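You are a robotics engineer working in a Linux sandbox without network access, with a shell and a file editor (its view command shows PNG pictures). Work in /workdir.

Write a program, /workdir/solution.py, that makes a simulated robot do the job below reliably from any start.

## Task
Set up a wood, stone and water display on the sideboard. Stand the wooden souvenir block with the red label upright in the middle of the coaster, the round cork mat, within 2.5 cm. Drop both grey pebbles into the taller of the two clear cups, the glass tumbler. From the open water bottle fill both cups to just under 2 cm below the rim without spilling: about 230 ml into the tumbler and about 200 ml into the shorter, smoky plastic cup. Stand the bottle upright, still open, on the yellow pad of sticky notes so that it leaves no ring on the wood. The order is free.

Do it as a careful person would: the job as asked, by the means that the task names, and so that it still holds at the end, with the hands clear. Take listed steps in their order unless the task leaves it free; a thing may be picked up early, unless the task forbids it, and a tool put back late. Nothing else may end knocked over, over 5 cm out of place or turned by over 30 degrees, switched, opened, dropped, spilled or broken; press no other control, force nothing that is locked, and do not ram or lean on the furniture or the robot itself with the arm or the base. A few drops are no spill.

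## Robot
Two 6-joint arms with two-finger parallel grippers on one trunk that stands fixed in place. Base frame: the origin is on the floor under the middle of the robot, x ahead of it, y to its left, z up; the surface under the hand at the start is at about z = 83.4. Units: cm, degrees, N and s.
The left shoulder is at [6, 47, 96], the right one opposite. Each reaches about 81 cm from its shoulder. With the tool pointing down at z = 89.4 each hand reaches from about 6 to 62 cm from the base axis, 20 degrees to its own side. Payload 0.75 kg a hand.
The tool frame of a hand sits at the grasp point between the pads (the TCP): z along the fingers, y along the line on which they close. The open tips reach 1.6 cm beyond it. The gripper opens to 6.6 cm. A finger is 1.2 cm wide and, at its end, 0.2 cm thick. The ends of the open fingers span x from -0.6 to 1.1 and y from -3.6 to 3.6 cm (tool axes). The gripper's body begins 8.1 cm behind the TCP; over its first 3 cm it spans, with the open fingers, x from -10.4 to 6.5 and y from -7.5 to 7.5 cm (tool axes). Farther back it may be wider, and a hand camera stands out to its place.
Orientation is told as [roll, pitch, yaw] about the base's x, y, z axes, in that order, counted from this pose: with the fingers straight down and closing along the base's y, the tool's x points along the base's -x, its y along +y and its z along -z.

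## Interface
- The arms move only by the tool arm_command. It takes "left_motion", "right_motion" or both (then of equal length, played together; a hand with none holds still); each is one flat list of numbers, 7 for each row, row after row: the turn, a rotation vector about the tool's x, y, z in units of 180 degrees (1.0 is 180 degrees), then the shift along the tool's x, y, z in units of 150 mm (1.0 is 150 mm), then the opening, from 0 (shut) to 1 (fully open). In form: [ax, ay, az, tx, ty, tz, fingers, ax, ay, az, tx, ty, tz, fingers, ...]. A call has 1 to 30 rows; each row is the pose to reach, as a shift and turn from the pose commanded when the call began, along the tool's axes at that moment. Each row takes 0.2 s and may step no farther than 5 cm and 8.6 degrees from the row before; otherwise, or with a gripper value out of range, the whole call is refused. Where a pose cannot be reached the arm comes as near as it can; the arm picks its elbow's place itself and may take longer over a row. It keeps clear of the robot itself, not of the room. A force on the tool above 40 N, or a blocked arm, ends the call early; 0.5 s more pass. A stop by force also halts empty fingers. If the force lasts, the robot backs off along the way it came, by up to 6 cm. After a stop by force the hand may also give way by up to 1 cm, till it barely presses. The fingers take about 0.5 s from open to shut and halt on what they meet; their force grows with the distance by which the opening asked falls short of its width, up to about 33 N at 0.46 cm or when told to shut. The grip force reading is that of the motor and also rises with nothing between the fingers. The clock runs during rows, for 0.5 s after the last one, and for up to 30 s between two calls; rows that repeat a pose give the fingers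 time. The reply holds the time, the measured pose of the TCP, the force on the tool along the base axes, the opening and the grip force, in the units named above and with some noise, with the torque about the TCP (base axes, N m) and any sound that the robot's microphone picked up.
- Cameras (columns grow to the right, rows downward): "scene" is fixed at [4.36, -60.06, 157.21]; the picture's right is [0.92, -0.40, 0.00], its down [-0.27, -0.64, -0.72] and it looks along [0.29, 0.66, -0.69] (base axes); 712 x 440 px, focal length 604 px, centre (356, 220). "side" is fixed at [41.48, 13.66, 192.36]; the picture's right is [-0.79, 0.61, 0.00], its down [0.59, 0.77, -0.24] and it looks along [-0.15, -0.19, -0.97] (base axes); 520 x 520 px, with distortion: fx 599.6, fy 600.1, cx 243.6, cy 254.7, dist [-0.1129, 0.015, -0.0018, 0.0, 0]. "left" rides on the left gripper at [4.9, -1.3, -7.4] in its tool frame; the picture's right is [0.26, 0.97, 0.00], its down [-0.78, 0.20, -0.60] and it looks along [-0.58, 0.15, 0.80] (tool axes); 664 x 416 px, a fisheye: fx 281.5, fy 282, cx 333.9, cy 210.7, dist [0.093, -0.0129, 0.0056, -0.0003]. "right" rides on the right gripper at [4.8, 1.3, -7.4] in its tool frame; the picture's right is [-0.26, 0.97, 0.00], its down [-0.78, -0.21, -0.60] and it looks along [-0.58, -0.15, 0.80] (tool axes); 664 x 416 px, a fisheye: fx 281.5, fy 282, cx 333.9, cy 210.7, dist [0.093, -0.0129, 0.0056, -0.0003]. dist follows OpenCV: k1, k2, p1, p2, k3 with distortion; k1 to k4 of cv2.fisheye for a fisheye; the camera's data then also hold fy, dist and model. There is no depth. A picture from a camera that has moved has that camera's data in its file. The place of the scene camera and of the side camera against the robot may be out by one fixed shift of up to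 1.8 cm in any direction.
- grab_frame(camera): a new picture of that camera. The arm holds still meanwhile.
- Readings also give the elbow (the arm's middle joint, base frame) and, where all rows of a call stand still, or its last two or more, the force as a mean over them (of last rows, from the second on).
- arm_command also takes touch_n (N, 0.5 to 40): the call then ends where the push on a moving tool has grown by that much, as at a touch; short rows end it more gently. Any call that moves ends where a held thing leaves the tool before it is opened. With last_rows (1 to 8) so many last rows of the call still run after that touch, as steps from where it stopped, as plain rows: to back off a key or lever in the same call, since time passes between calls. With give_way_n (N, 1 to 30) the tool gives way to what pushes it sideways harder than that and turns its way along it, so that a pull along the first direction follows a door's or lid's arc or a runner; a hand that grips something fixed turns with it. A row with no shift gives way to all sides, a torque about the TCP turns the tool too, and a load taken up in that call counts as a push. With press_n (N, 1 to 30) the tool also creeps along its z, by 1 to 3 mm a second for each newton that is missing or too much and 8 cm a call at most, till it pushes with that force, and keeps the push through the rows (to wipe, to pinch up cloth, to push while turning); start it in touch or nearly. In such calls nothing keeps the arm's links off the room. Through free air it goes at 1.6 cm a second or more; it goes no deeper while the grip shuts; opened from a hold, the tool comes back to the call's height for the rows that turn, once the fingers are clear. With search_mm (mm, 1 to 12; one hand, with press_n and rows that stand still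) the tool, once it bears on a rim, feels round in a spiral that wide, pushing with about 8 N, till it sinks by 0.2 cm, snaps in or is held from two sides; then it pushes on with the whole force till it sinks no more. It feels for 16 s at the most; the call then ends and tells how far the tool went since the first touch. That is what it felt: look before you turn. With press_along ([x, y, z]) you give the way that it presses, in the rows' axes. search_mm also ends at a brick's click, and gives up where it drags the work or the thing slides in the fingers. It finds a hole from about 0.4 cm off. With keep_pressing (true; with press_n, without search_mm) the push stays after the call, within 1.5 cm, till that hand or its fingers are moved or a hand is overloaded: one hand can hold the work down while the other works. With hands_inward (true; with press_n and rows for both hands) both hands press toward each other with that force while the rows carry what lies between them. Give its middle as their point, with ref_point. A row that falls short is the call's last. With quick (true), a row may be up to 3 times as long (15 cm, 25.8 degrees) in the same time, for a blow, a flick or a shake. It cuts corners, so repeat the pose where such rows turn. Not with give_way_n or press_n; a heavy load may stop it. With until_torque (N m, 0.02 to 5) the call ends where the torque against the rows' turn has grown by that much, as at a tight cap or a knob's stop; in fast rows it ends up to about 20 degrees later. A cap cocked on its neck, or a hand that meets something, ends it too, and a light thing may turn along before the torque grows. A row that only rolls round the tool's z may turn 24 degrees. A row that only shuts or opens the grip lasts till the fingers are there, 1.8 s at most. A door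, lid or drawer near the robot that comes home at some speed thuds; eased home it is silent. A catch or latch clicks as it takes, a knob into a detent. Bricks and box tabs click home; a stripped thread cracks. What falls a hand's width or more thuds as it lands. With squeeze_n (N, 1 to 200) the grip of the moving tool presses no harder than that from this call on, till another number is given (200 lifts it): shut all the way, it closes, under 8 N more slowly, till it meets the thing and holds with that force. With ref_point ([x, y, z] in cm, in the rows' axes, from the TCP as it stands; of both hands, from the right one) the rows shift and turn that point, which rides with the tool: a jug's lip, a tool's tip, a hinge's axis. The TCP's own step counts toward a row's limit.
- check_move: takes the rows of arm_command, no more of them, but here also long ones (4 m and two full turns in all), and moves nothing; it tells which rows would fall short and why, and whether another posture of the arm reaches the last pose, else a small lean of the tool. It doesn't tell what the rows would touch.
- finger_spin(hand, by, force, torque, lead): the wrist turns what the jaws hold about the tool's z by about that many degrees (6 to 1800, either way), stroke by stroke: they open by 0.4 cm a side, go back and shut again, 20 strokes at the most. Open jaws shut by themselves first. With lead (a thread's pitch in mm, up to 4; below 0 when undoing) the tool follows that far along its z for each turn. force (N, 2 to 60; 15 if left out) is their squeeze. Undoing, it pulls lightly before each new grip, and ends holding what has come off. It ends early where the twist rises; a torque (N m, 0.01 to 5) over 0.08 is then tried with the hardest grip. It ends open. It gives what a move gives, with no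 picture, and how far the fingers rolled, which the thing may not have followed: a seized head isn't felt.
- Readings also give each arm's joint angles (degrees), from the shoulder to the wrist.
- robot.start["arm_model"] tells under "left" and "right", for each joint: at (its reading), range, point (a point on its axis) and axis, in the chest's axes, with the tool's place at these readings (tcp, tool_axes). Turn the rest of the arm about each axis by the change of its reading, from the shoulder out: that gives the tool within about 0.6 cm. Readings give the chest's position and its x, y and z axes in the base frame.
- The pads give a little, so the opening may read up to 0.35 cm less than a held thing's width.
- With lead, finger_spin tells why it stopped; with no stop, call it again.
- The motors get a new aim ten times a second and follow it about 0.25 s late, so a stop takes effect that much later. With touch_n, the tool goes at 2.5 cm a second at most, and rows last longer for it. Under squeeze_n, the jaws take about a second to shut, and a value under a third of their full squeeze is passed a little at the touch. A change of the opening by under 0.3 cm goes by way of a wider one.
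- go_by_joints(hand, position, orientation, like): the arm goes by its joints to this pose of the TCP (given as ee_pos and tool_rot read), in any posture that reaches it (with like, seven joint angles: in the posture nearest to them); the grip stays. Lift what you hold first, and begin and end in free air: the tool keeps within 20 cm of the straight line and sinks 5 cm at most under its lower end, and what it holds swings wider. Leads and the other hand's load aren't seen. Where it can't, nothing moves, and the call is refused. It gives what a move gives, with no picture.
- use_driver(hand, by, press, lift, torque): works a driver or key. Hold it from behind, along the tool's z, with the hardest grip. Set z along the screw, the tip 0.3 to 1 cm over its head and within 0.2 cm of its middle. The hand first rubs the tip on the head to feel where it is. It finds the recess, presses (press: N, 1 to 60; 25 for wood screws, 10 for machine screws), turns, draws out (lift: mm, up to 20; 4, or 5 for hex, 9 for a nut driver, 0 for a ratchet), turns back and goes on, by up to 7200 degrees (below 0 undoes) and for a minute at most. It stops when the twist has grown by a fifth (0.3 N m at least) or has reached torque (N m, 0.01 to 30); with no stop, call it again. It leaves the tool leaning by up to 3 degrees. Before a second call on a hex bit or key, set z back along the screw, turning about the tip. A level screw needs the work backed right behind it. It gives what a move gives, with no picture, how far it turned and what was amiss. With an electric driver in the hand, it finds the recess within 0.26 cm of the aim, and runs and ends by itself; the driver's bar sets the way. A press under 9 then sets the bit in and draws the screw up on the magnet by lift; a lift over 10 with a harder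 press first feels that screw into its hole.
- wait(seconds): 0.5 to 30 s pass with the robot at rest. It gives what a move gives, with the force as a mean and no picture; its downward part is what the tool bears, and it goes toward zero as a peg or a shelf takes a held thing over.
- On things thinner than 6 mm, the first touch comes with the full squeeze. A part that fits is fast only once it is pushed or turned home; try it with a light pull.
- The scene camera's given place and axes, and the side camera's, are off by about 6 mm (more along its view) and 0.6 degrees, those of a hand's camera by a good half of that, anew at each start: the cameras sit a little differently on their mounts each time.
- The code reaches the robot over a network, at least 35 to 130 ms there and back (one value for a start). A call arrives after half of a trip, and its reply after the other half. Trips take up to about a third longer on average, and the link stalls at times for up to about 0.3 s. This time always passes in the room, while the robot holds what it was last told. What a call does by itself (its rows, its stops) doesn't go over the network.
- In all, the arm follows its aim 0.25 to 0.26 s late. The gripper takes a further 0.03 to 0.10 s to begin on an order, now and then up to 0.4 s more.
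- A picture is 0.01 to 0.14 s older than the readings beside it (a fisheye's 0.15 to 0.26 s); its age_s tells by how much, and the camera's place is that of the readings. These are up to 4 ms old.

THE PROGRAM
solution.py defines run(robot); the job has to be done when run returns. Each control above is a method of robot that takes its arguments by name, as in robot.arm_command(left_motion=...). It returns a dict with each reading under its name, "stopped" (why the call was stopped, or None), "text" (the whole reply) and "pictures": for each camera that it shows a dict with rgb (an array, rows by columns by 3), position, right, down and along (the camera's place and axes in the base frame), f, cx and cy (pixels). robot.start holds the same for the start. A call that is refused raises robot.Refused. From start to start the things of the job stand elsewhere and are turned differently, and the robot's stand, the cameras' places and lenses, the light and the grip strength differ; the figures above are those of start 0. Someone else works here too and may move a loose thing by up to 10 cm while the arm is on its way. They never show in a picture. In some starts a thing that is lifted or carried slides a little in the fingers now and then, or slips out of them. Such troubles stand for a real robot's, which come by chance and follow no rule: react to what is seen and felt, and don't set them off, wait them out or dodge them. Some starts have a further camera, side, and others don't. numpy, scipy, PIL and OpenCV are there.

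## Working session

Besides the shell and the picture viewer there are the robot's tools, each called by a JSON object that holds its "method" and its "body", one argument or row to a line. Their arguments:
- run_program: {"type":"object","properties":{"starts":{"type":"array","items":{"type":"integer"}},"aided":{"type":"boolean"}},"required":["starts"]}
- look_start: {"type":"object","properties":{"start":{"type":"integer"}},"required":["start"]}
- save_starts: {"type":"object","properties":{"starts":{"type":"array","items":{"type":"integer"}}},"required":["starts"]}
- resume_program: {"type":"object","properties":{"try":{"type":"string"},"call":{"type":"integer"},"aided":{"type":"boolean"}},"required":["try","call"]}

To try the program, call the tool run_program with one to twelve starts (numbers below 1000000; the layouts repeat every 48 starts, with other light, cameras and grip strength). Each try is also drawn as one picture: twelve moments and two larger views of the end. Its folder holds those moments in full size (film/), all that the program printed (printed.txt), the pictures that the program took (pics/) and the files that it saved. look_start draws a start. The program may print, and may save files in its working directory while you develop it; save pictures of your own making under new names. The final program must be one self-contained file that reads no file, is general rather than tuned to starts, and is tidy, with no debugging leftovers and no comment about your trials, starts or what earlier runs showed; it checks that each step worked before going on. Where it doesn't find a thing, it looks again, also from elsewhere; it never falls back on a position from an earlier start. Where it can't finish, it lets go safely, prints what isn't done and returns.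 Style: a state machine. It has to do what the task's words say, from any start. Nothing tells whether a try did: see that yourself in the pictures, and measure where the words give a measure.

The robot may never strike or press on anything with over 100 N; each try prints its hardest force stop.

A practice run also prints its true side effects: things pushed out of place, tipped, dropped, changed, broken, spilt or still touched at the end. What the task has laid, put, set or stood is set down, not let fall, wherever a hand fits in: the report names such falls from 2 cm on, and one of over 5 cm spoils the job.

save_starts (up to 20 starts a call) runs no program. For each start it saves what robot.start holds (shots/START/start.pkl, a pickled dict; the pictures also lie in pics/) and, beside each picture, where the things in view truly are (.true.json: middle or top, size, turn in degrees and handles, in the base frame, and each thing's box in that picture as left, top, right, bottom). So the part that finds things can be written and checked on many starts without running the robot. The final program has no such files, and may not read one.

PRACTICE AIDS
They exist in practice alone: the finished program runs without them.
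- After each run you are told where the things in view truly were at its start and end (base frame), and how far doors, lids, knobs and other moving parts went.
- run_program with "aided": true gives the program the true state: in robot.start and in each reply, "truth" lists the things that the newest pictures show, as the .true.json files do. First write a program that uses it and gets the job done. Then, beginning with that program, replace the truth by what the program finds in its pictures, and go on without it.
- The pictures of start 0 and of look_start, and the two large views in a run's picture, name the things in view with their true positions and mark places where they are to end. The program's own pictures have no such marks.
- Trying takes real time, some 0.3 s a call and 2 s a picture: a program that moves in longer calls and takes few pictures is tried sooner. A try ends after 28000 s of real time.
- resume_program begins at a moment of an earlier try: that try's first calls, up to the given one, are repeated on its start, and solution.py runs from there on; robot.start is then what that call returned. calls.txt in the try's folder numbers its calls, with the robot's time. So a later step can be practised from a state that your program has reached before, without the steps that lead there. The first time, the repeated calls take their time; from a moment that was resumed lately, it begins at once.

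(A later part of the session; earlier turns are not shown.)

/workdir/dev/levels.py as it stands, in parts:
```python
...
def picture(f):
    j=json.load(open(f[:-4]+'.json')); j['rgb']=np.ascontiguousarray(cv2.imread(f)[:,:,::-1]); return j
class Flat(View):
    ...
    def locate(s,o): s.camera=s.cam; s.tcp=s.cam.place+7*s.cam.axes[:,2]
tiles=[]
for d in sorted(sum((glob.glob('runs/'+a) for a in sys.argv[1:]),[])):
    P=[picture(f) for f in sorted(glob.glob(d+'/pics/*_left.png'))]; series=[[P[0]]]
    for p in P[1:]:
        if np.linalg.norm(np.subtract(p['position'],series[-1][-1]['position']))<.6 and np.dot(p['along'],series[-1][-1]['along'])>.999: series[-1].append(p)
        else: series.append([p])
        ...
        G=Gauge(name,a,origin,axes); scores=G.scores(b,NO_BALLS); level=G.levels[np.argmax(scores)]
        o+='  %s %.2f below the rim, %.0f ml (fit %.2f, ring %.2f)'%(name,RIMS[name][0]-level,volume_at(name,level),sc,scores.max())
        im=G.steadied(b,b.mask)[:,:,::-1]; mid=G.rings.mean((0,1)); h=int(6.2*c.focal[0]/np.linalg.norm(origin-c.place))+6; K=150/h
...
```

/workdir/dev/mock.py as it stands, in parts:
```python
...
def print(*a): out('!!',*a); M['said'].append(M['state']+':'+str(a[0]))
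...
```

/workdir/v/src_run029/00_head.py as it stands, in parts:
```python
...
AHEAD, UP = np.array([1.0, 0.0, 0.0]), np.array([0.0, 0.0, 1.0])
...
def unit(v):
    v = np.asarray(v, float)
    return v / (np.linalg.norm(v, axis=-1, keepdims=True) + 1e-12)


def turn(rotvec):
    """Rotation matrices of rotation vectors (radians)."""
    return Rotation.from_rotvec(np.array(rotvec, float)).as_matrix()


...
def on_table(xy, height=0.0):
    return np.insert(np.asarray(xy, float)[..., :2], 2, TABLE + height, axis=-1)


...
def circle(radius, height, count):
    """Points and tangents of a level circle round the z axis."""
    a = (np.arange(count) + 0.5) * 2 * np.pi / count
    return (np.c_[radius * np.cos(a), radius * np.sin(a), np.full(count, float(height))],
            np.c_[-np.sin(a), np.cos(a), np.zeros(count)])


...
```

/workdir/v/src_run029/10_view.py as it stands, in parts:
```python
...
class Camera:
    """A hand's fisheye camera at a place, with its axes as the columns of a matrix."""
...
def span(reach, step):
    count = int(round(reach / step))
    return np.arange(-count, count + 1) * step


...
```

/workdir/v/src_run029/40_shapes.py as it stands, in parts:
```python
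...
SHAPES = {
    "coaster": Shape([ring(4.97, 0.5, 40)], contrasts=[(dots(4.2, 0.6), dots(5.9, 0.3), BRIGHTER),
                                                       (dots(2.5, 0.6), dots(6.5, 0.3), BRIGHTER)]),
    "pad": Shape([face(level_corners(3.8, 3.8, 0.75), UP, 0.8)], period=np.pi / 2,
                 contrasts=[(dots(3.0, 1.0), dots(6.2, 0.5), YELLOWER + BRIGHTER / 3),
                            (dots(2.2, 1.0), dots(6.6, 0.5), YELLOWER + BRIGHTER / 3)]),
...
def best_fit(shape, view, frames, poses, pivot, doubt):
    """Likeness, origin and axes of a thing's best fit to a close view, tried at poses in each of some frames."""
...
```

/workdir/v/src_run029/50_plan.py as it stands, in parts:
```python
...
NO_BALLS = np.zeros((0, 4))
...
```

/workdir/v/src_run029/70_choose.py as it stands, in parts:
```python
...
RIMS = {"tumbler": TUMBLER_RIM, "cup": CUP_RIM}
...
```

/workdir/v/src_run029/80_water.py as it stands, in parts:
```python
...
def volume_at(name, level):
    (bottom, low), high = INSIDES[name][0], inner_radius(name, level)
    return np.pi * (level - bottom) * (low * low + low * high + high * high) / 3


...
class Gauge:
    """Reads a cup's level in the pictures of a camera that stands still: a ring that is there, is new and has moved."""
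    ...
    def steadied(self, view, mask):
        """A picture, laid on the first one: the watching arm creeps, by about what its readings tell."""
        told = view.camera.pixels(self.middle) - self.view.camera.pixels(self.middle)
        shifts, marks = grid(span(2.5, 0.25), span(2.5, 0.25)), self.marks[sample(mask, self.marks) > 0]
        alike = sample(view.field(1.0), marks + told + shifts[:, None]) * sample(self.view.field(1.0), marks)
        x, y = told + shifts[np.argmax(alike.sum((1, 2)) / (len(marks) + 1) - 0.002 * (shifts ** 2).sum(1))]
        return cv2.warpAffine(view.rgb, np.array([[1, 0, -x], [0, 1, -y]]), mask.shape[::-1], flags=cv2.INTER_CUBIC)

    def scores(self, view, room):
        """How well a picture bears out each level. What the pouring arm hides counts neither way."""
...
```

View /workdir/v/b.png

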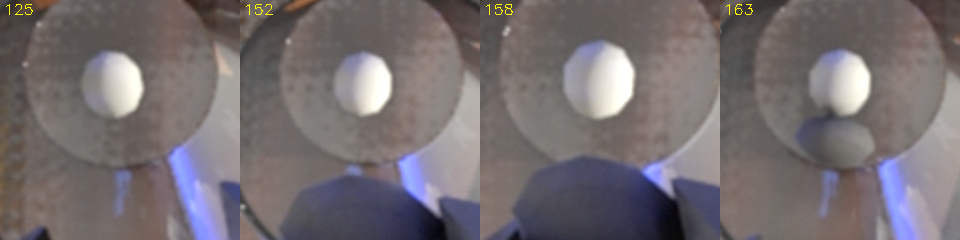

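{"method": "run_program", "body": {
  "starts": [195,196,197,198,199,200,201,202]
}}

```text
start 195: the program ran to its end; ended at 435 s after 334 calls; force stops 0; side effects: none; picture: runs/030_start195/film.png
truly, at the start (base frame, cm): wooden souvenir block middle [45.1, -4.9, 89.7], turned -90.0 degrees; coaster top [39.2, 10.2, 84.0], turned 59.0 degrees; pebble middle [34.2, -33.2, 84.1], turned 64.0 degrees; tumbler middle [39.0, -25.7, 88.0], turned -90.0 degrees; pebble middle [52.1, -36.6, 84.1], turned 121.0 degrees; water bottle middle [45.7, -40.9, 94.1], turned 81.0 degrees; clear pen cup middle [59.5, -21.5, 87.2], turned -176.0 degrees; sticky notes middle [60.1, -35.1, 83.9], turned -31.0 degrees; model ship middle [50.2, 58.0, 103.6], turned -90.0 degrees; forest picture block middle [44.5, 49.7, 87.4], turned -90.0 degrees; right light bar button middle [57.2, -59.3, 95.6], slid to -0.0 (shut 0.0, open 0.3)
truly, at the end (base frame, cm): wooden souvenir block middle [39.0, 9.9, 90.3], turned -105.0 degrees; coaster top [39.3, 10.2, 84.0], turned 59.0 degrees; pebble middle [38.6, -27.1, 85.2], turned -5.0 degrees; tumbler middle [39.0, -25.7, 88.0], turned -90.0 degrees; pebble middle [39.3, -24.7, 85.3], turned 128.0 degrees; water bottle middle [59.7, -35.1, 95.1], turned 70.0 degrees; clear pen cup middle [59.5, -21.5, 87.2], turned -176.0 degrees; sticky notes middle [60.1, -35.1, 83.9], turned -31.0 degrees; model ship middle [50.2, 58.0, 103.6], turned -90.0 degrees; forest picture block middle [44.5, 49.7, 87.4], turned -90.0 degrees; right light bar button middle [57.2, -59.3, 95.6], slid to -0.0 (shut 0.0, open 0.3); lid middle [52.0, -53.7, 84.1], turned -90.0 degrees
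truly, parts that move: right light bar button slides from 0 (shut) to 3 (open) mm: -0 at the start, -0 to -0 on the way, -0 at the end; keepsake chest lid turns from 0 (shut) to 92 (open) degrees: -0 at the start, -0 to -0 on the way, -0 at the end; keepsake chest drawer slides from 0 (shut) to 90 (open) mm: 0 at the start, 0 to 0 on the way, 0 at the end; sideboard drawer slides from 0 (shut) to 195 (open) mm: 0 at the start, 0 to 0 on the way, 0 at the end

start 196: the program ran to its end; ended at 425 s after 333 calls; force stops 0; side effects: none; picture: runs/030_start196/film.png
truly, at the start (base frame, cm): wooden souvenir block middle [37.5, -5.5, 89.7], turned -90.0 degrees; coaster top [35.1, 9.2, 84.0], turned -124.0 degrees; pebble middle [45.3, -36.2, 84.1], turned -6.0 degrees; tumbler middle [36.6, -20.4, 88.0], turned 30.0 degrees; pebble middle [31.0, -32.3, 84.1], turned 99.0 degrees; water bottle middle [42.2, -43.8, 94.1], turned 169.0 degrees; clear pen cup middle [54.2, -25.1, 87.2], turned 163.0 degrees; sticky notes middle [53.9, -44.0, 83.9], turned 123.0 degrees; model ship middle [45.2, 58.0, 103.6], turned -90.0 degrees; right light bar button middle [52.2, -59.3, 95.6], slid to -0.0 (shut 0.0, open 0.3); forest picture block middle [39.5, 49.7, 87.4], turned -90.0 degrees; lid middle [47.0, -52.2, 84.1], turned -90.0 degrees; brass trophy middle [50.0, -8.1, 93.1], turned -90.0 degrees
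truly, at the end (base frame, cm): wooden souvenir block middle [34.9, 8.1, 90.3], turned -105.0 degrees; coaster top [35.1, 9.2, 84.0], turned -124.0 degrees; pebble middle [35.5, -21.3, 85.3], turned -32.0 degrees; tumbler middle [36.6, -20.4, 88.0], turned 30.0 degrees; pebble middle [37.1, -20.0, 85.3], turned 115.0 degrees; water bottle middle [53.7, -43.8, 95.1], turned -180.0 degrees; clear pen cup middle [54.1, -17.8, 87.2], turned 161.0 degrees; sticky notes middle [53.9, -44.0, 83.9], turned 123.0 degrees; right light bar button middle [52.2, -59.3, 95.6], slid to -0.0 (shut 0.0, open 0.3); lid middle [47.0, -52.2, 84.1], turned -90.0 degrees
truly, parts that move: right light bar button slides from 0 (shut) to 3 (open) mm: -0 at the start, -0 to -0 on the way, -0 at the end; keepsake chest lid turns from 0 (shut) to 92 (open) degrees: -0 at the start, -0 to -0 on the way, -0 at the end; keepsake chest drawer slides from 0 (shut) to 90 (open) mm: 0 at the start, 0 to 0 on the way, 0 at the end; sideboard drawer slides from 0 (shut) to 195 (open) mm: 0 at the start, 0 to 0 on the way, 0 at the end
Trouble: the cup is not where it was.

start 197: the program ran to its end; ended at 436 s after 351 calls; force stops 0; side effects: none; picture: runs/030_start197/film.png
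truly, at the start (base frame, cm): wooden souvenir block middle [41.3, 13.1, 89.7], turned -90.0 degrees; coaster top [36.8, 28.5, 84.0], turned -77.0 degrees; pebble middle [34.2, -10.1, 84.1], turned -154.0 degrees; tumbler middle [39.0, -2.4, 88.0], turned -90.0 degrees; pebble middle [40.4, -17.1, 84.1], turned -147.0 degrees; water bottle middle [38.4, -24.2, 94.1], turned 115.0 degrees; clear pen cup middle [49.4, -2.9, 87.2], turned 27.0 degrees; sticky notes middle [52.8, -20.1, 83.9], turned -63.0 degrees; camera middle [53.5, 25.0, 101.1], turned -90.0 degrees; coaster middle [36.8, 28.5, 83.7], turned -77.0 degrees; brass trophy middle [55.0, 13.7, 93.1], turned -90.0 degrees; keepsake chest lid middle [55.4, 29.4, 95.4], turned to -0.0 degrees (shut 0.0, open 92.0); lid middle [52.0, -30.4, 84.1], turned -90.0 degrees; keepsake chest drawer middle [53.6, 29.4, 85.7], slid to 0.0 (shut 0.0, open 9.0); keepsake chest middle [55.7, 29.4, 89.0], turned -90.0 degrees; sideboard drawer middle [44.1, 15.8, 73.6], slid to 0.0 (shut 0.0, open 19.5)
truly, at the end (base frame, cm): wooden souvenir block middle [36.8, 27.9, 90.3], turned -90.0 degrees; coaster top [36.8, 28.4, 84.0], turned -77.0 degrees; pebble middle [39.7, -0.8, 85.2], turned -50.0 degrees; tumbler middle [39.0, -2.4, 88.0], turned -90.0 degrees; pebble middle [37.6, -3.6, 85.3], turned -176.0 degrees; water bottle middle [52.7, -20.2, 95.1], turned 115.0 degrees; clear pen cup middle [49.4, -2.9, 87.2], turned 27.0 degrees; sticky notes middle [52.8, -20.1, 83.9], turned -63.0 degrees; right light bar button middle [57.2, -49.3, 95.6], slid to -0.0 (shut 0.0, open 0.3); model ship middle [50.2, 68.0, 103.6], turned -90.0 degrees; coaster middle [36.8, 28.4, 83.7], turned -77.0 degrees; forest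 picture block middle [44.5, 59.7, 87.4], turned -90.0 degrees; camera middle [53.5, 25.0, 101.1], turned -90.0 degrees; keepsake chest lid middle [55.4, 29.4, 95.4], turned to -0.0 degrees (shut 0.0, open 92.0); lid middle [52.0, -30.4, 84.1], turned -90.0 degrees
truly, parts that move: keepsake chest lid turns from 0 (shut) to 92 (open) degrees: -0 at the start, -0 to -0 on the way, -0 at the end; keepsake chest drawer slides from 0 (shut) to 90 (open) mm: 0 at the start, 0 to 0 on the way, 0 at the end; sideboard drawer slides from 0 (shut) to 195 (open) mm: 0 at the start, 0 to 0 on the way, 0 at the end; right light bar button slides from 0 (shut) to 3 (open) mm: -0 at the start, -0 to -0 on the way, -0 at the end

start 198: the program ran to its end; ended at 449 s after 347 calls; force stops 0; side effects: none; picture: runs/030_start198/film.png
truly, at the start (base frame, cm): wooden souvenir block middle [36.7, 4.9, 89.7], turned -90.0 degrees; coaster top [32.1, 26.4, 84.0], turned -29.0 degrees; pebble middle [46.8, -20.2, 84.1], turned 4.0 degrees; tumbler middle [38.4, -10.0, 88.0], turned 177.0 degrees; pebble middle [50.3, -30.3, 84.1], turned 179.0 degrees; water bottle middle [33.4, -21.2, 94.1], turned -161.0 degrees; clear pen cup middle [49.5, -7.1, 87.2], turned -59.0 degrees; sticky notes middle [53.7, -22.3, 83.9], turned -179.0 degrees; model ship middle [45.2, 58.0, 103.6], turned -90.0 degrees; forest picture block middle [39.5, 49.7, 87.4], turned -90.0 degrees; coaster middle [32.1, 26.4, 83.7], turned -29.0 degrees; brass trophy middle [50.0, 5.3, 93.1], turned -90.0 degrees; keepsake chest lid middle [50.4, 21.0, 95.4], turned to -0.0 degrees (shut 0.0, open 92.0); camera middle [48.5, 16.6, 101.1], turned -90.0 degrees; lid middle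 [47.0, -38.8, 84.1], turned -90.0 degrees; keepsake chest middle [50.7, 21.0, 89.0], turned -90.0 degrees
truly, at the end (base frame, cm): wooden souvenir block middle [32.2, 26.2, 90.3], turned -92.0 degrees; coaster top [32.2, 26.4, 84.0], turned -29.0 degrees; pebble middle [40.9, -10.2, 85.8], turned 128.0 degrees; tumbler middle [38.4, -10.0, 88.0], turned 177.0 degrees; pebble middle [38.5, -9.9, 85.3], turned -176.0 degrees; water bottle middle [53.2, -22.2, 95.1], turned -165.0 degrees; clear pen cup middle [49.5, -7.1, 87.2], turned -59.0 degrees; sticky notes middle [53.7, -22.3, 83.9], turned -179.0 degrees; model ship middle [45.2, 58.0, 103.6], turned -90.0 degrees; forest picture block middle [39.5, 49.7, 87.4], turned -90.0 degrees; right light bar button middle [52.2, -59.3, 95.6], slid to -0.0 (shut 0.0, open 0.3); coaster middle [32.2, 26.4, 83.7], turned -29.0 degrees; lid middle [47.0, -38.8, 84.1], turned -90.0 degrees; camera middle [48.5, 16.6, 101.1], turned -90.0 degrees; keepsake chest lid middle [50.4, 21.0, 95.4], turned to -0.0 degrees (shut 0.0, open 92.0)
truly, parts that move: keepsake chest lid turns from 0 (shut) to 92 (open) degrees: -0 at the start, -0 to -0 on the way, -0 at the end; right light bar button slides from 0 (shut) to 3 (open) mm: -0 at the start, -0 to -0 on the way, -0 at the end; sideboard drawer slides from 0 (shut) to 195 (open) mm: 0 at the start, 0 to 0 on the way, 0 at the end; keepsake chest drawer slides from 0 (shut) to 90 (open) mm: 0 at the start, 0 to 0 on the way, 0 at the end
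Trouble: the pebble 2 is not where it was.

start 199: the program ran to its end; ended at 402 s after 330 calls; force stops 0; side effects: none; picture: runs/030_start199/film.png
truly, at the start (base frame, cm): wooden souvenir block middle [42.7, -6.3, 89.7], turned -90.0 degrees; coaster top [39.4, 14.3, 84.0], turned -40.0 degrees; pebble middle [38.9, -29.8, 84.1], turned 123.0 degrees; tumbler middle [39.0, -22.1, 88.0], turned -90.0 degrees; pebble middle [35.6, -34.6, 84.1], turned -126.0 degrees; water bottle middle [43.5, -40.8, 94.1], turned -165.0 degrees; clear pen cup middle [49.6, -22.6, 87.2], turned 90.0 degrees; sticky notes middle [55.0, -35.6, 83.9], turned 179.0 degrees; model ship middle [50.3, 57.9, 103.6], turned -90.0 degrees; forest picture block middle [44.5, 49.7, 87.4], turned -90.0 degrees; right light bar button middle [57.2, -59.3, 95.6], slid to -0.0 (shut 0.0, open 0.3); lid middle [52.0, -50.1, 84.1], turned -90.0 degrees
truly, at the end (base frame, cm): wooden souvenir block middle [39.1, 13.4, 90.3], turned -105.0 degrees; coaster top [39.4, 14.3, 84.0], turned -41.0 degrees; pebble middle [40.8, -14.3, 85.3], turned -177.0 degrees; tumbler middle [39.1, -15.2, 88.0], turned -85.0 degrees; pebble middle [38.9, -15.6, 85.3], turned -77.0 degrees; water bottle middle [54.5, -35.4, 95.1], turned -176.0 degrees; clear pen cup middle [49.6, -22.6, 87.2], turned 90.0 degrees; sticky notes middle [55.0, -35.6, 83.9], turned 179.0 degrees; model ship middle [50.3, 57.9, 103.6], turned -90.0 degrees; right light bar button middle [57.2, -59.3, 95.6], slid to -0.0 (shut 0.0, open 0.3); lid middle [52.0, -50.1, 84.1], turned -90.0 degrees
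truly, parts that move: right light bar button slides from 0 (shut) to 3 (open) mm: -0 at the start, -0 to -0 on the way, -0 at the end; keepsake chest lid turns from 0 (shut) to 92 (open) degrees: -0 at the start, -0 to -0 on the way, -0 at the end; keepsake chest drawer slides from 0 (shut) to 90 (open) mm: 0 at the start, 0 to 0 on the way, 0 at the end; sideboard drawer slides from 0 (shut) to 195 (open) mm: 0 at the start, 0 to 0 on the way, 0 at the end
Trouble: the tumbler is not where it was.

start 200: the program ran to its end; ended at 423 s after 343 calls; force stops 0; side effects: none; picture: runs/030_start200/film.png
truly, at the start (base frame, cm): wooden souvenir block middle [33.1, 13.3, 89.7], turned -90.0 degrees; coaster top [33.1, 26.7, 84.0], turned -82.0 degrees; pebble middle [28.9, -23.4, 84.1], turned 23.0 degrees; tumbler middle [35.2, -12.6, 88.0], turned -94.0 degrees; pebble middle [40.5, -23.8, 84.1], turned 162.0 degrees; water bottle middle [38.5, -41.3, 94.1], turned 105.0 degrees; clear pen cup middle [52.9, -7.7, 87.2], turned -80.0 degrees; sticky notes middle [51.8, -23.3, 83.9], turned -21.0 degrees; camera middle [48.5, 15.5, 101.1], turned -90.0 degrees; brass trophy middle [50.0, 4.2, 93.1], turned -90.0 degrees; keepsake chest lid middle [50.4, 19.9, 95.4], turned to -0.0 degrees (shut 0.0, open 92.0); lid middle [47.0, -39.9, 84.1], turned -90.0 degrees; coaster middle [33.1, 26.7, 83.7], turned -82.0 degrees; keepsake chest middle [50.7, 19.9, 89.0], turned -90.0 degrees; keepsake chest drawer middle [48.6, 19.9, 85.7], slid to 0.0 (shut 0.0, open 9.0); sideboard drawer middle [39.1, 5.8, 73.6], slid to 0.0 (shut 0.0, open 19.5)
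truly, at the end (base frame, cm): wooden souvenir block middle [32.9, 26.4, 90.3], turned -89.0 degrees; coaster top [33.2, 26.6, 84.0], turned -82.0 degrees; pebble middle [35.6, -11.2, 85.2], turned -79.0 degrees; tumbler middle [35.2, -12.6, 88.0], turned -94.0 degrees; pebble middle [33.5, -11.3, 85.3], turned -104.0 degrees; water bottle middle [51.5, -23.3, 95.1], turned 100.0 degrees; clear pen cup middle [52.9, -7.7, 87.2], turned -80.0 degrees; sticky notes middle [51.8, -23.3, 83.9], turned -21.0 degrees; model ship middle [45.2, 58.0, 103.6], turned -90.0 degrees; forest picture block middle [39.5, 49.7, 87.4], turned -90.0 degrees; right light bar button middle [52.2, -59.3, 95.6], slid to -0.0 (shut 0.0, open 0.3); coaster middle [33.2, 26.6, 83.7], turned -82.0 degrees; lid middle [47.0, -39.9, 84.1], turned -90.0 degrees; keepsake chest lid middle [50.4, 19.9, 95.4], turned to -0.0 degrees (shut 0.0, open 92.0); camera middle [48.5, 15.5, 101.1], turned -90.0 degrees
truly, parts that move: keepsake chest lid turns from 0 (shut) to 92 (open) degrees: -0 at the start, -0 to -0 on the way, -0 at the end; keepsake chest drawer slides from 0 (shut) to 90 (open) mm: 0 at the start, 0 to 0 on the way, 0 at the end; sideboard drawer slides from 0 (shut) to 195 (open) mm: 0 at the start, 0 to 0 on the way, 0 at the end; right light bar button slides from 0 (shut) to 3 (open) mm: -0 at the start, -0 to -0 on the way, -0 at the end
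Trouble: the pebble 2 is not where it was.

start 201: the program ran to its end; ended at 396 s after 315 calls; force stops 0; side effects: none; picture: runs/030_start201/film.png
truly, at the start (base frame, cm): wooden souvenir block middle [37.5, -13.1, 89.7], turned -90.0 degrees; coaster top [35.0, 7.7, 84.0], turned 14.0 degrees; pebble middle [34.4, -38.9, 84.1], turned -105.0 degrees; tumbler middle [35.6, -25.5, 88.0], turned -17.0 degrees; pebble middle [30.0, -33.7, 84.1], turned -54.0 degrees; water bottle middle [45.1, -45.5, 94.1], turned -8.0 degrees; clear pen cup middle [49.4, -18.5, 87.2], turned 97.0 degrees; sticky notes middle [53.7, -29.6, 83.9], turned -109.0 degrees; model ship middle [45.2, 58.0, 103.6], turned -90.0 degrees; right light bar button middle [52.2, -59.3, 95.6], slid to -0.0 (shut 0.0, open 0.3); forest picture block middle [39.5, 49.7, 87.4], turned -90.0 degrees; lid middle [47.0, -52.5, 84.1], turned -90.0 degrees
truly, at the end (base frame, cm): wooden souvenir block middle [34.5, 7.1, 90.3], turned -104.0 degrees; coaster top [35.0, 7.9, 84.0], turned 14.0 degrees; pebble middle [35.6, -24.7, 85.2], turned -170.0 degrees; tumbler middle [35.6, -25.5, 88.0], turned -17.0 degrees; pebble middle [36.2, -26.7, 85.3], turned 118.0 degrees; water bottle middle [53.3, -29.6, 95.1], turned 6.0 degrees; clear pen cup middle [49.4, -18.5, 87.2], turned 97.0 degrees; sticky notes middle [53.7, -29.6, 83.9], turned -109.0 degrees; right light bar button middle [52.2, -59.3, 95.6], slid to -0.0 (shut 0.0, open 0.3); lid middle [47.0, -52.5, 84.1], turned -90.0 degrees
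truly, parts that move: right light bar button slides from 0 (shut) to 3 (open) mm: -0 at the start, -0 to -0 on the way, -0 at the end; keepsake chest lid turns from 0 (shut) to 92 (open) degrees: -0 at the start, -0 to -0 on the way, -0 at the end; keepsake chest drawer slides from 0 (shut) to 90 (open) mm: 0 at the start, 0 to 0 on the way, 0 at the end; sideboard drawer slides from 0 (shut) to 195 (open) mm: 0 at the start, 0 to 0 on the way, 0 at the end

start 202: the program ran to its end; ended at 435 s after 336 calls; force stops 0; side effects: none; picture: runs/030_start202/film.png
truly, at the start (base frame, cm): wooden souvenir block middle [37.5, -1.9, 89.7], turned -90.0 degrees; coaster top [32.1, 28.0, 84.0], turned 77.0 degrees; pebble middle [36.8, -23.6, 84.1], turned -139.0 degrees; tumbler middle [30.5, -13.9, 88.0], turned -165.0 degrees; pebble middle [41.4, -14.5, 84.1], turned -114.0 degrees; water bottle middle [39.4, -30.5, 94.1], turned 5.0 degrees; clear pen cup middle [50.2, -7.1, 87.2], turned -135.0 degrees; sticky notes middle [52.2, -32.3, 83.9], turned -72.0 degrees; model ship middle [45.3, 68.0, 103.6], turned -90.0 degrees; right light bar button middle [52.2, -49.3, 95.6], slid to -0.0 (shut 0.0, open 0.3); forest picture block middle [39.5, 59.7, 87.4], turned -90.0 degrees; lid middle [47.0, -41.2, 84.1], turned -90.0 degrees; coaster middle [32.1, 28.0, 83.7], turned 77.0 degrees; keepsake chest lid middle [50.4, 18.6, 95.4], turned to -0.0 degrees (shut 0.0, open 92.0); camera middle [48.5, 14.2, 101.1], turned -90.0 degrees; brass trophy middle [50.0, 2.9, 93.1], turned -90.0 degrees
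truly, at the end (base frame, cm): wooden souvenir block middle [31.9, 27.6, 90.3], turned -91.0 degrees; coaster top [32.1, 27.9, 84.0], turned 77.0 degrees; pebble middle [28.9, -13.0, 85.3], turned -154.0 degrees; tumbler middle [30.5, -13.9, 88.0], turned -165.0 degrees; pebble middle [30.2, -14.7, 85.3], turned -114.0 degrees; water bottle middle [51.5, -32.5, 95.1], turned 0.0 degrees; clear pen cup middle [50.2, -7.1, 87.2], turned -135.0 degrees; sticky notes middle [52.2, -32.3, 83.9], turned -72.0 degrees; right light bar button middle [52.2, -49.3, 95.6], slid to -0.0 (shut 0.0, open 0.3); model ship middle [45.3, 68.0, 103.6], turned -90.0 degrees; forest picture block middle [39.5, 59.7, 87.4], turned -90.0 degrees; coaster middle [32.1, 27.9, 83.7], turned 77.0 degrees; lid middle [47.0, -41.2, 84.1], turned -90.0 degrees; keepsake chest lid middle [50.4, 18.6, 95.4], turned to -0.0 degrees (shut 0.0, open 92.0); camera middle [48.5, 14.2, 101.1], turned -90.0 degrees
truly, parts that move: right light bar button slides from 0 (shut) to 3 (open) mm: -0 at the start, -0 to -0 on the way, -0 at the end; keepsake chest lid turns from 0 (shut) to 92 (open) degrees: -0 at the start, -0 to -0 on the way, -0 at the end; keepsake chest drawer slides from 0 (shut) to 90 (open) mm: 0 at the start, 0 to 0 on the way, 0 at the end; sideboard drawer slides from 0 (shut) to 195 (open) mm: 0 at the start, 0 to 0 on the way, 0 at the end
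```

```bash
cd /workdir; cmp solution.py v/final_029.py && echo "final in place"; rm -f v/a.png; python dev/levels.py '030*'
```

```text
final in place
195   tumbler 2.00 below the rim, 226 ml (fit 0.58, ring 0.47)  cup 2.00 below the rim, 192 ml (fit 0.50, ring 0.91)
196   tumbler 1.75 below the rim, 236 ml (fit 0.54, ring 0.46)  cup 1.95 below the rim, 194 ml (fit 0.49, ring 0.86)
197   tumbler 1.90 below the rim, 230 ml (fit 0.62, ring 0.47)  cup 1.75 below the rim, 202 ml (fit 0.51, ring 0.67)
198   tumbler 1.85 below the rim, 232 ml (fit 0.60, ring 0.47)  cup 2.10 below the rim, 188 ml (fit 0.39, ring 0.61)
199   tumbler 2.10 below the rim, 222 ml (fit 0.57, ring 0.38)  cup 1.80 below the rim, 200 ml (fit 0.45, ring 0.57)
200   tumbler 1.80 below the rim, 234 ml (fit 0.61, ring 0.34)  cup 1.95 below the rim, 194 ml (fit 0.58, ring 0.69)
201   tumbler 2.55 below the rim, 203 ml (fit 0.53, ring 0.43)  cup 2.40 below the rim, 176 ml (fit 0.33, ring 0.60)
202   tumbler 2.00 below the rim, 226 ml (fit 0.60, ring 0.48)  cup 1.95 below the rim, 194 ml (fit 0.44, ring 0.64)
```

View /workdir/v/a.png

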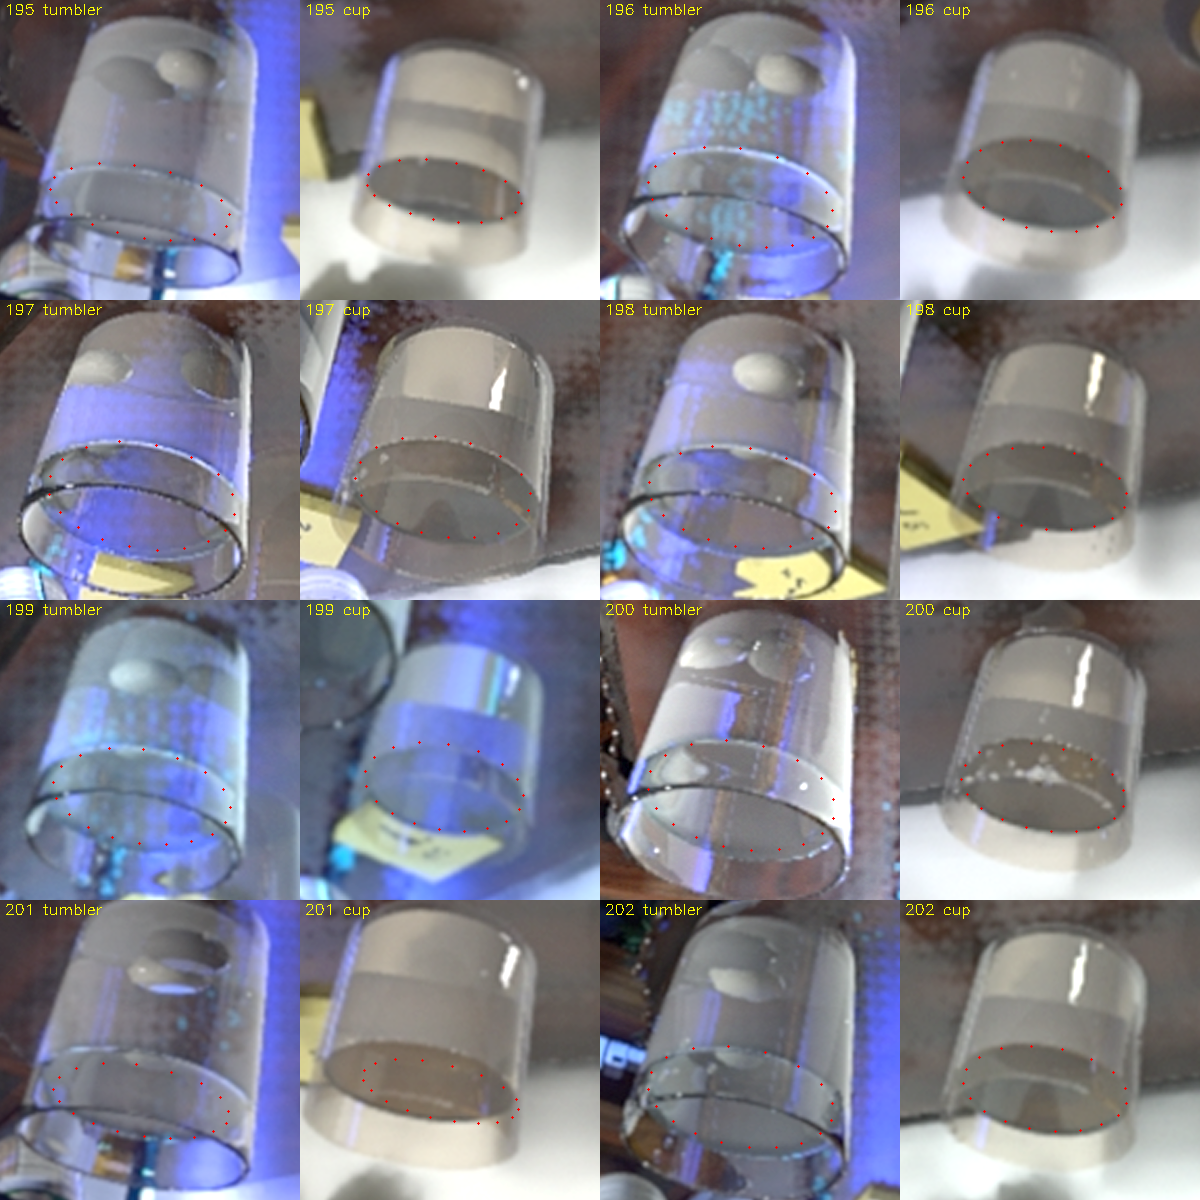

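```bash
cd /workdir && cat > dev/levels2.py <<'E'
# levels2.py RUN tx ty cx cy: as levels.py, but with the cups at their true places and the camera's turn fitted
src=open('/workdir/dev/levels.py').read(); exec(src[:src.index('tiles=[]')])
def series_of(d):
    P=[picture(f) for f in sorted(glob.glob(d+'/pics/*_left.png'))]; S=[[P[0]]]
    for p in P[1:]:
        if np.linalg.norm(np.subtract(p['position'],S[-1][-1]['position']))<.6 and np.dot(p['along'],S[-1][-1]['along'])>.999: S[-1].append(p)
        else: S.append([p])
    return [s for s in S if len(s)>4]
tiles=[]; A=sys.argv[1:]
for i in range(0,len(A),5):
    d=glob.glob('runs/'+A[i])[0]; xy=np.array(A[i+1:i+5],float).reshape(2,2); o=''
    for name,s,p in zip(('tumbler','cup'),series_of(d),xy):
        a,b=Flat(s[1]),Flat(s[-1]); c=a.camera; ray=unit(on_table(p,4)-c.place); side=unit(np.cross(ray,UP))
        frames=[(c.place+R@(on_table(p)-c.place),R) for R in turn(span(.12,.008)[:,None]*side)]
        across=span(5,.3)[:,None]*side[:2]
        sc,origin,axes=best_fit(SHAPES[name],a,frames,np.c_[across,np.zeros(len(across))],a.tcp,(.03,.6,.3,.08))
        G=Gauge(name,a,origin,axes); scores=G.scores(b,NO_BALLS); scores[G.levels<RIMS[name][0]-4]=0; level=G.levels[np.argmax(scores)]
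        o+='  %s %.2f below the rim, %.0f ml (fit %.2f, ring %.2f)'%(name,RIMS[name][0]-level,volume_at(name,level),sc,scores.max())
        im=G.steadied(b,b.mask)[:,:,::-1]; mid=G.rings.mean((0,1)); h=int(6.6*c.focal[0]/np.linalg.norm(origin-c.place))+6; K=150/h
        M=np.array([[K,0,K*(h-mid[0])],[0,K,K*(h-mid[1])]]); t=cv2.warpAffine(im,M,(300,300),flags=cv2.INTER_CUBIC)
        t=(255*np.clip(t/max(np.percentile(t,98),1),0,1)**.8).astype(np.uint8)
        for u in G.rings[np.argmin(np.abs(G.levels-(RIMS[name][0]-2)))][::5]: cv2.circle(t,tuple(int(round(x)) for x in M@[*u,1]),1,(0,0,255),-1)
        cv2.putText(t,d[-3:]+' '+name,(4,14),0,.5,(0,255,255),1); tiles.append(t)
    print(d[-3:],o,flush=True)
if 'extra' in os.environ:
    s=series_of(glob.glob('runs/'+os.environ['extra'])[0])[1]; c=Camera(s[1]); u=c.centre-[0,110]
    for k in np.linspace(1,len(s)-1,8).round().astype(int):
        t=cv2.warpAffine(s[k]['rgb'][:,:,::-1],np.array([[2,0,150-2*u[0]],[0,2,150-2*u[1]]]),(300,300),flags=cv2.INTER_CUBIC)
        t=(255*np.clip(t/np.percentile(t,98),0,1)**.7).astype(np.uint8); cv2.putText(t,'%s cup %d/%d'%(os.environ['extra'][-3:],k,len(s)-1),(4,14),0,.5,(0,255,255),1); tiles.append(t)
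tiles+=[np.zeros((300,300,3),np.uint8)]*(-len(tiles)%4)
cv2.imwrite('v/a.png',np.vstack([np.hstack(tiles[i:i+4]) for i in range(0,len(tiles),4)]))
E
rm -f v/a.png; extra=030_start200 python dev/levels2.py 030_start201 35.6 -25.5 49.4 -18.5 029_start190 32.4 -13.3 51.6 -6.0
```

```text
201   tumbler 1.90 below the rim, 230 ml (fit 0.57, ring 0.58)  cup 2.15 below the rim, 186 ml (fit 0.47, ring 0.82)
190   tumbler 1.80 below the rim, 234 ml (fit 0.59, ring 0.29)  cup 1.85 below the rim, 198 ml (fit 0.56, ring 0.81)
```

View /workdir/v/a.png

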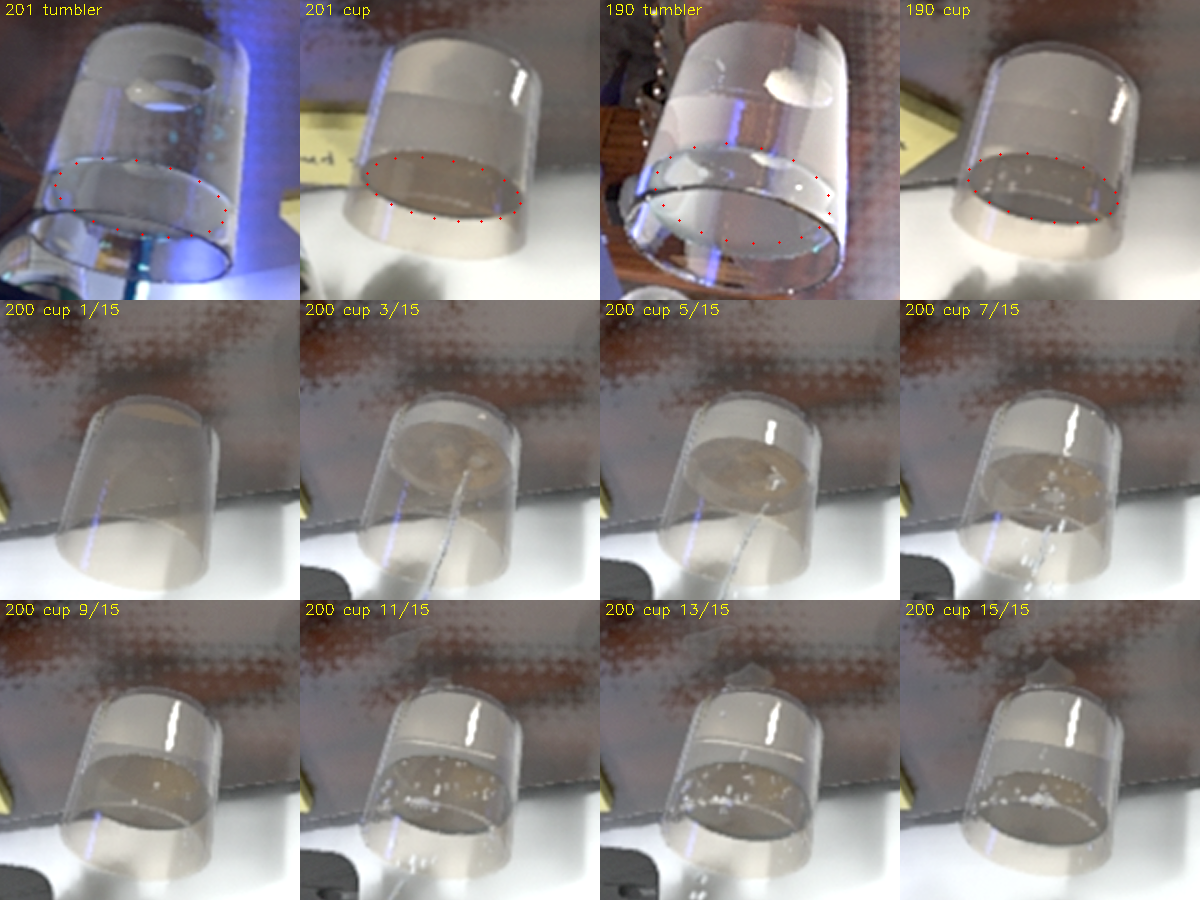

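```bash
cd /workdir && ls && cmp solution.py v/final_029.py && echo same && wc -l solution.py src/*.py && ls dev v | head -100
```

```text
build.sh
dev
pics
runs
shots
solution.py
src
start0
v
same
  2083 solution.py
    83 src/00_head.py
   150 src/10_view.py
    54 src/20_arm.py
   111 src/30_calib.py
   267 src/40_shapes.py
   208 src/50_plan.py
   102 src/55_scene.py
   295 src/60_hand.py
   182 src/70_choose.py
   140 src/80_water.py
   477 src/90_job.py
  4152 total
dev:
base.py
cam.py
crop.py
e1.py
e2.py
e3.py
e4.py
ed.py
exp_slip.py
gt.py
kin.py
layouts.py
levels.py
levels2.py
lib.py
mock.py
mont.py
show.py
sum.sh
t1.py
t10.py
t11.py
t12.py
t13.py
t14.py
t15.py
t16.py
t17.py
t18.py
t19.py
t2.py
t20.py
t21.py
t22.py
t23.py
t24.py
t25.py
t26.py
t27.py
t28.py
t29.py
t3.py
t30.py
t31.py
t32.py
t33.py
t34.py
t35.py
t36.py
t37.py
t38.py
t4.py
t40.py
t41.py
t42.py
t43.py
t44.py
t45.py
t46.py
t47.py
t48.py
t49.py
t5.py
t50.py
t51.py
t52.py
t53.py
t54.py
t55.py
t56.py
t57.py
t58.py
t59.py
t6.py
t60.py
t61.py
t62.py
t63.py
t64.py
t65.py
t66.py
t67.py
t7.py
t70.py
t71.py
t72.py
t73.py
t74.py
t75.py
t76.py
t77.py
t78.py
t79.py
t8.py
t80.py
t9.py
tl.py
wrap.py
```

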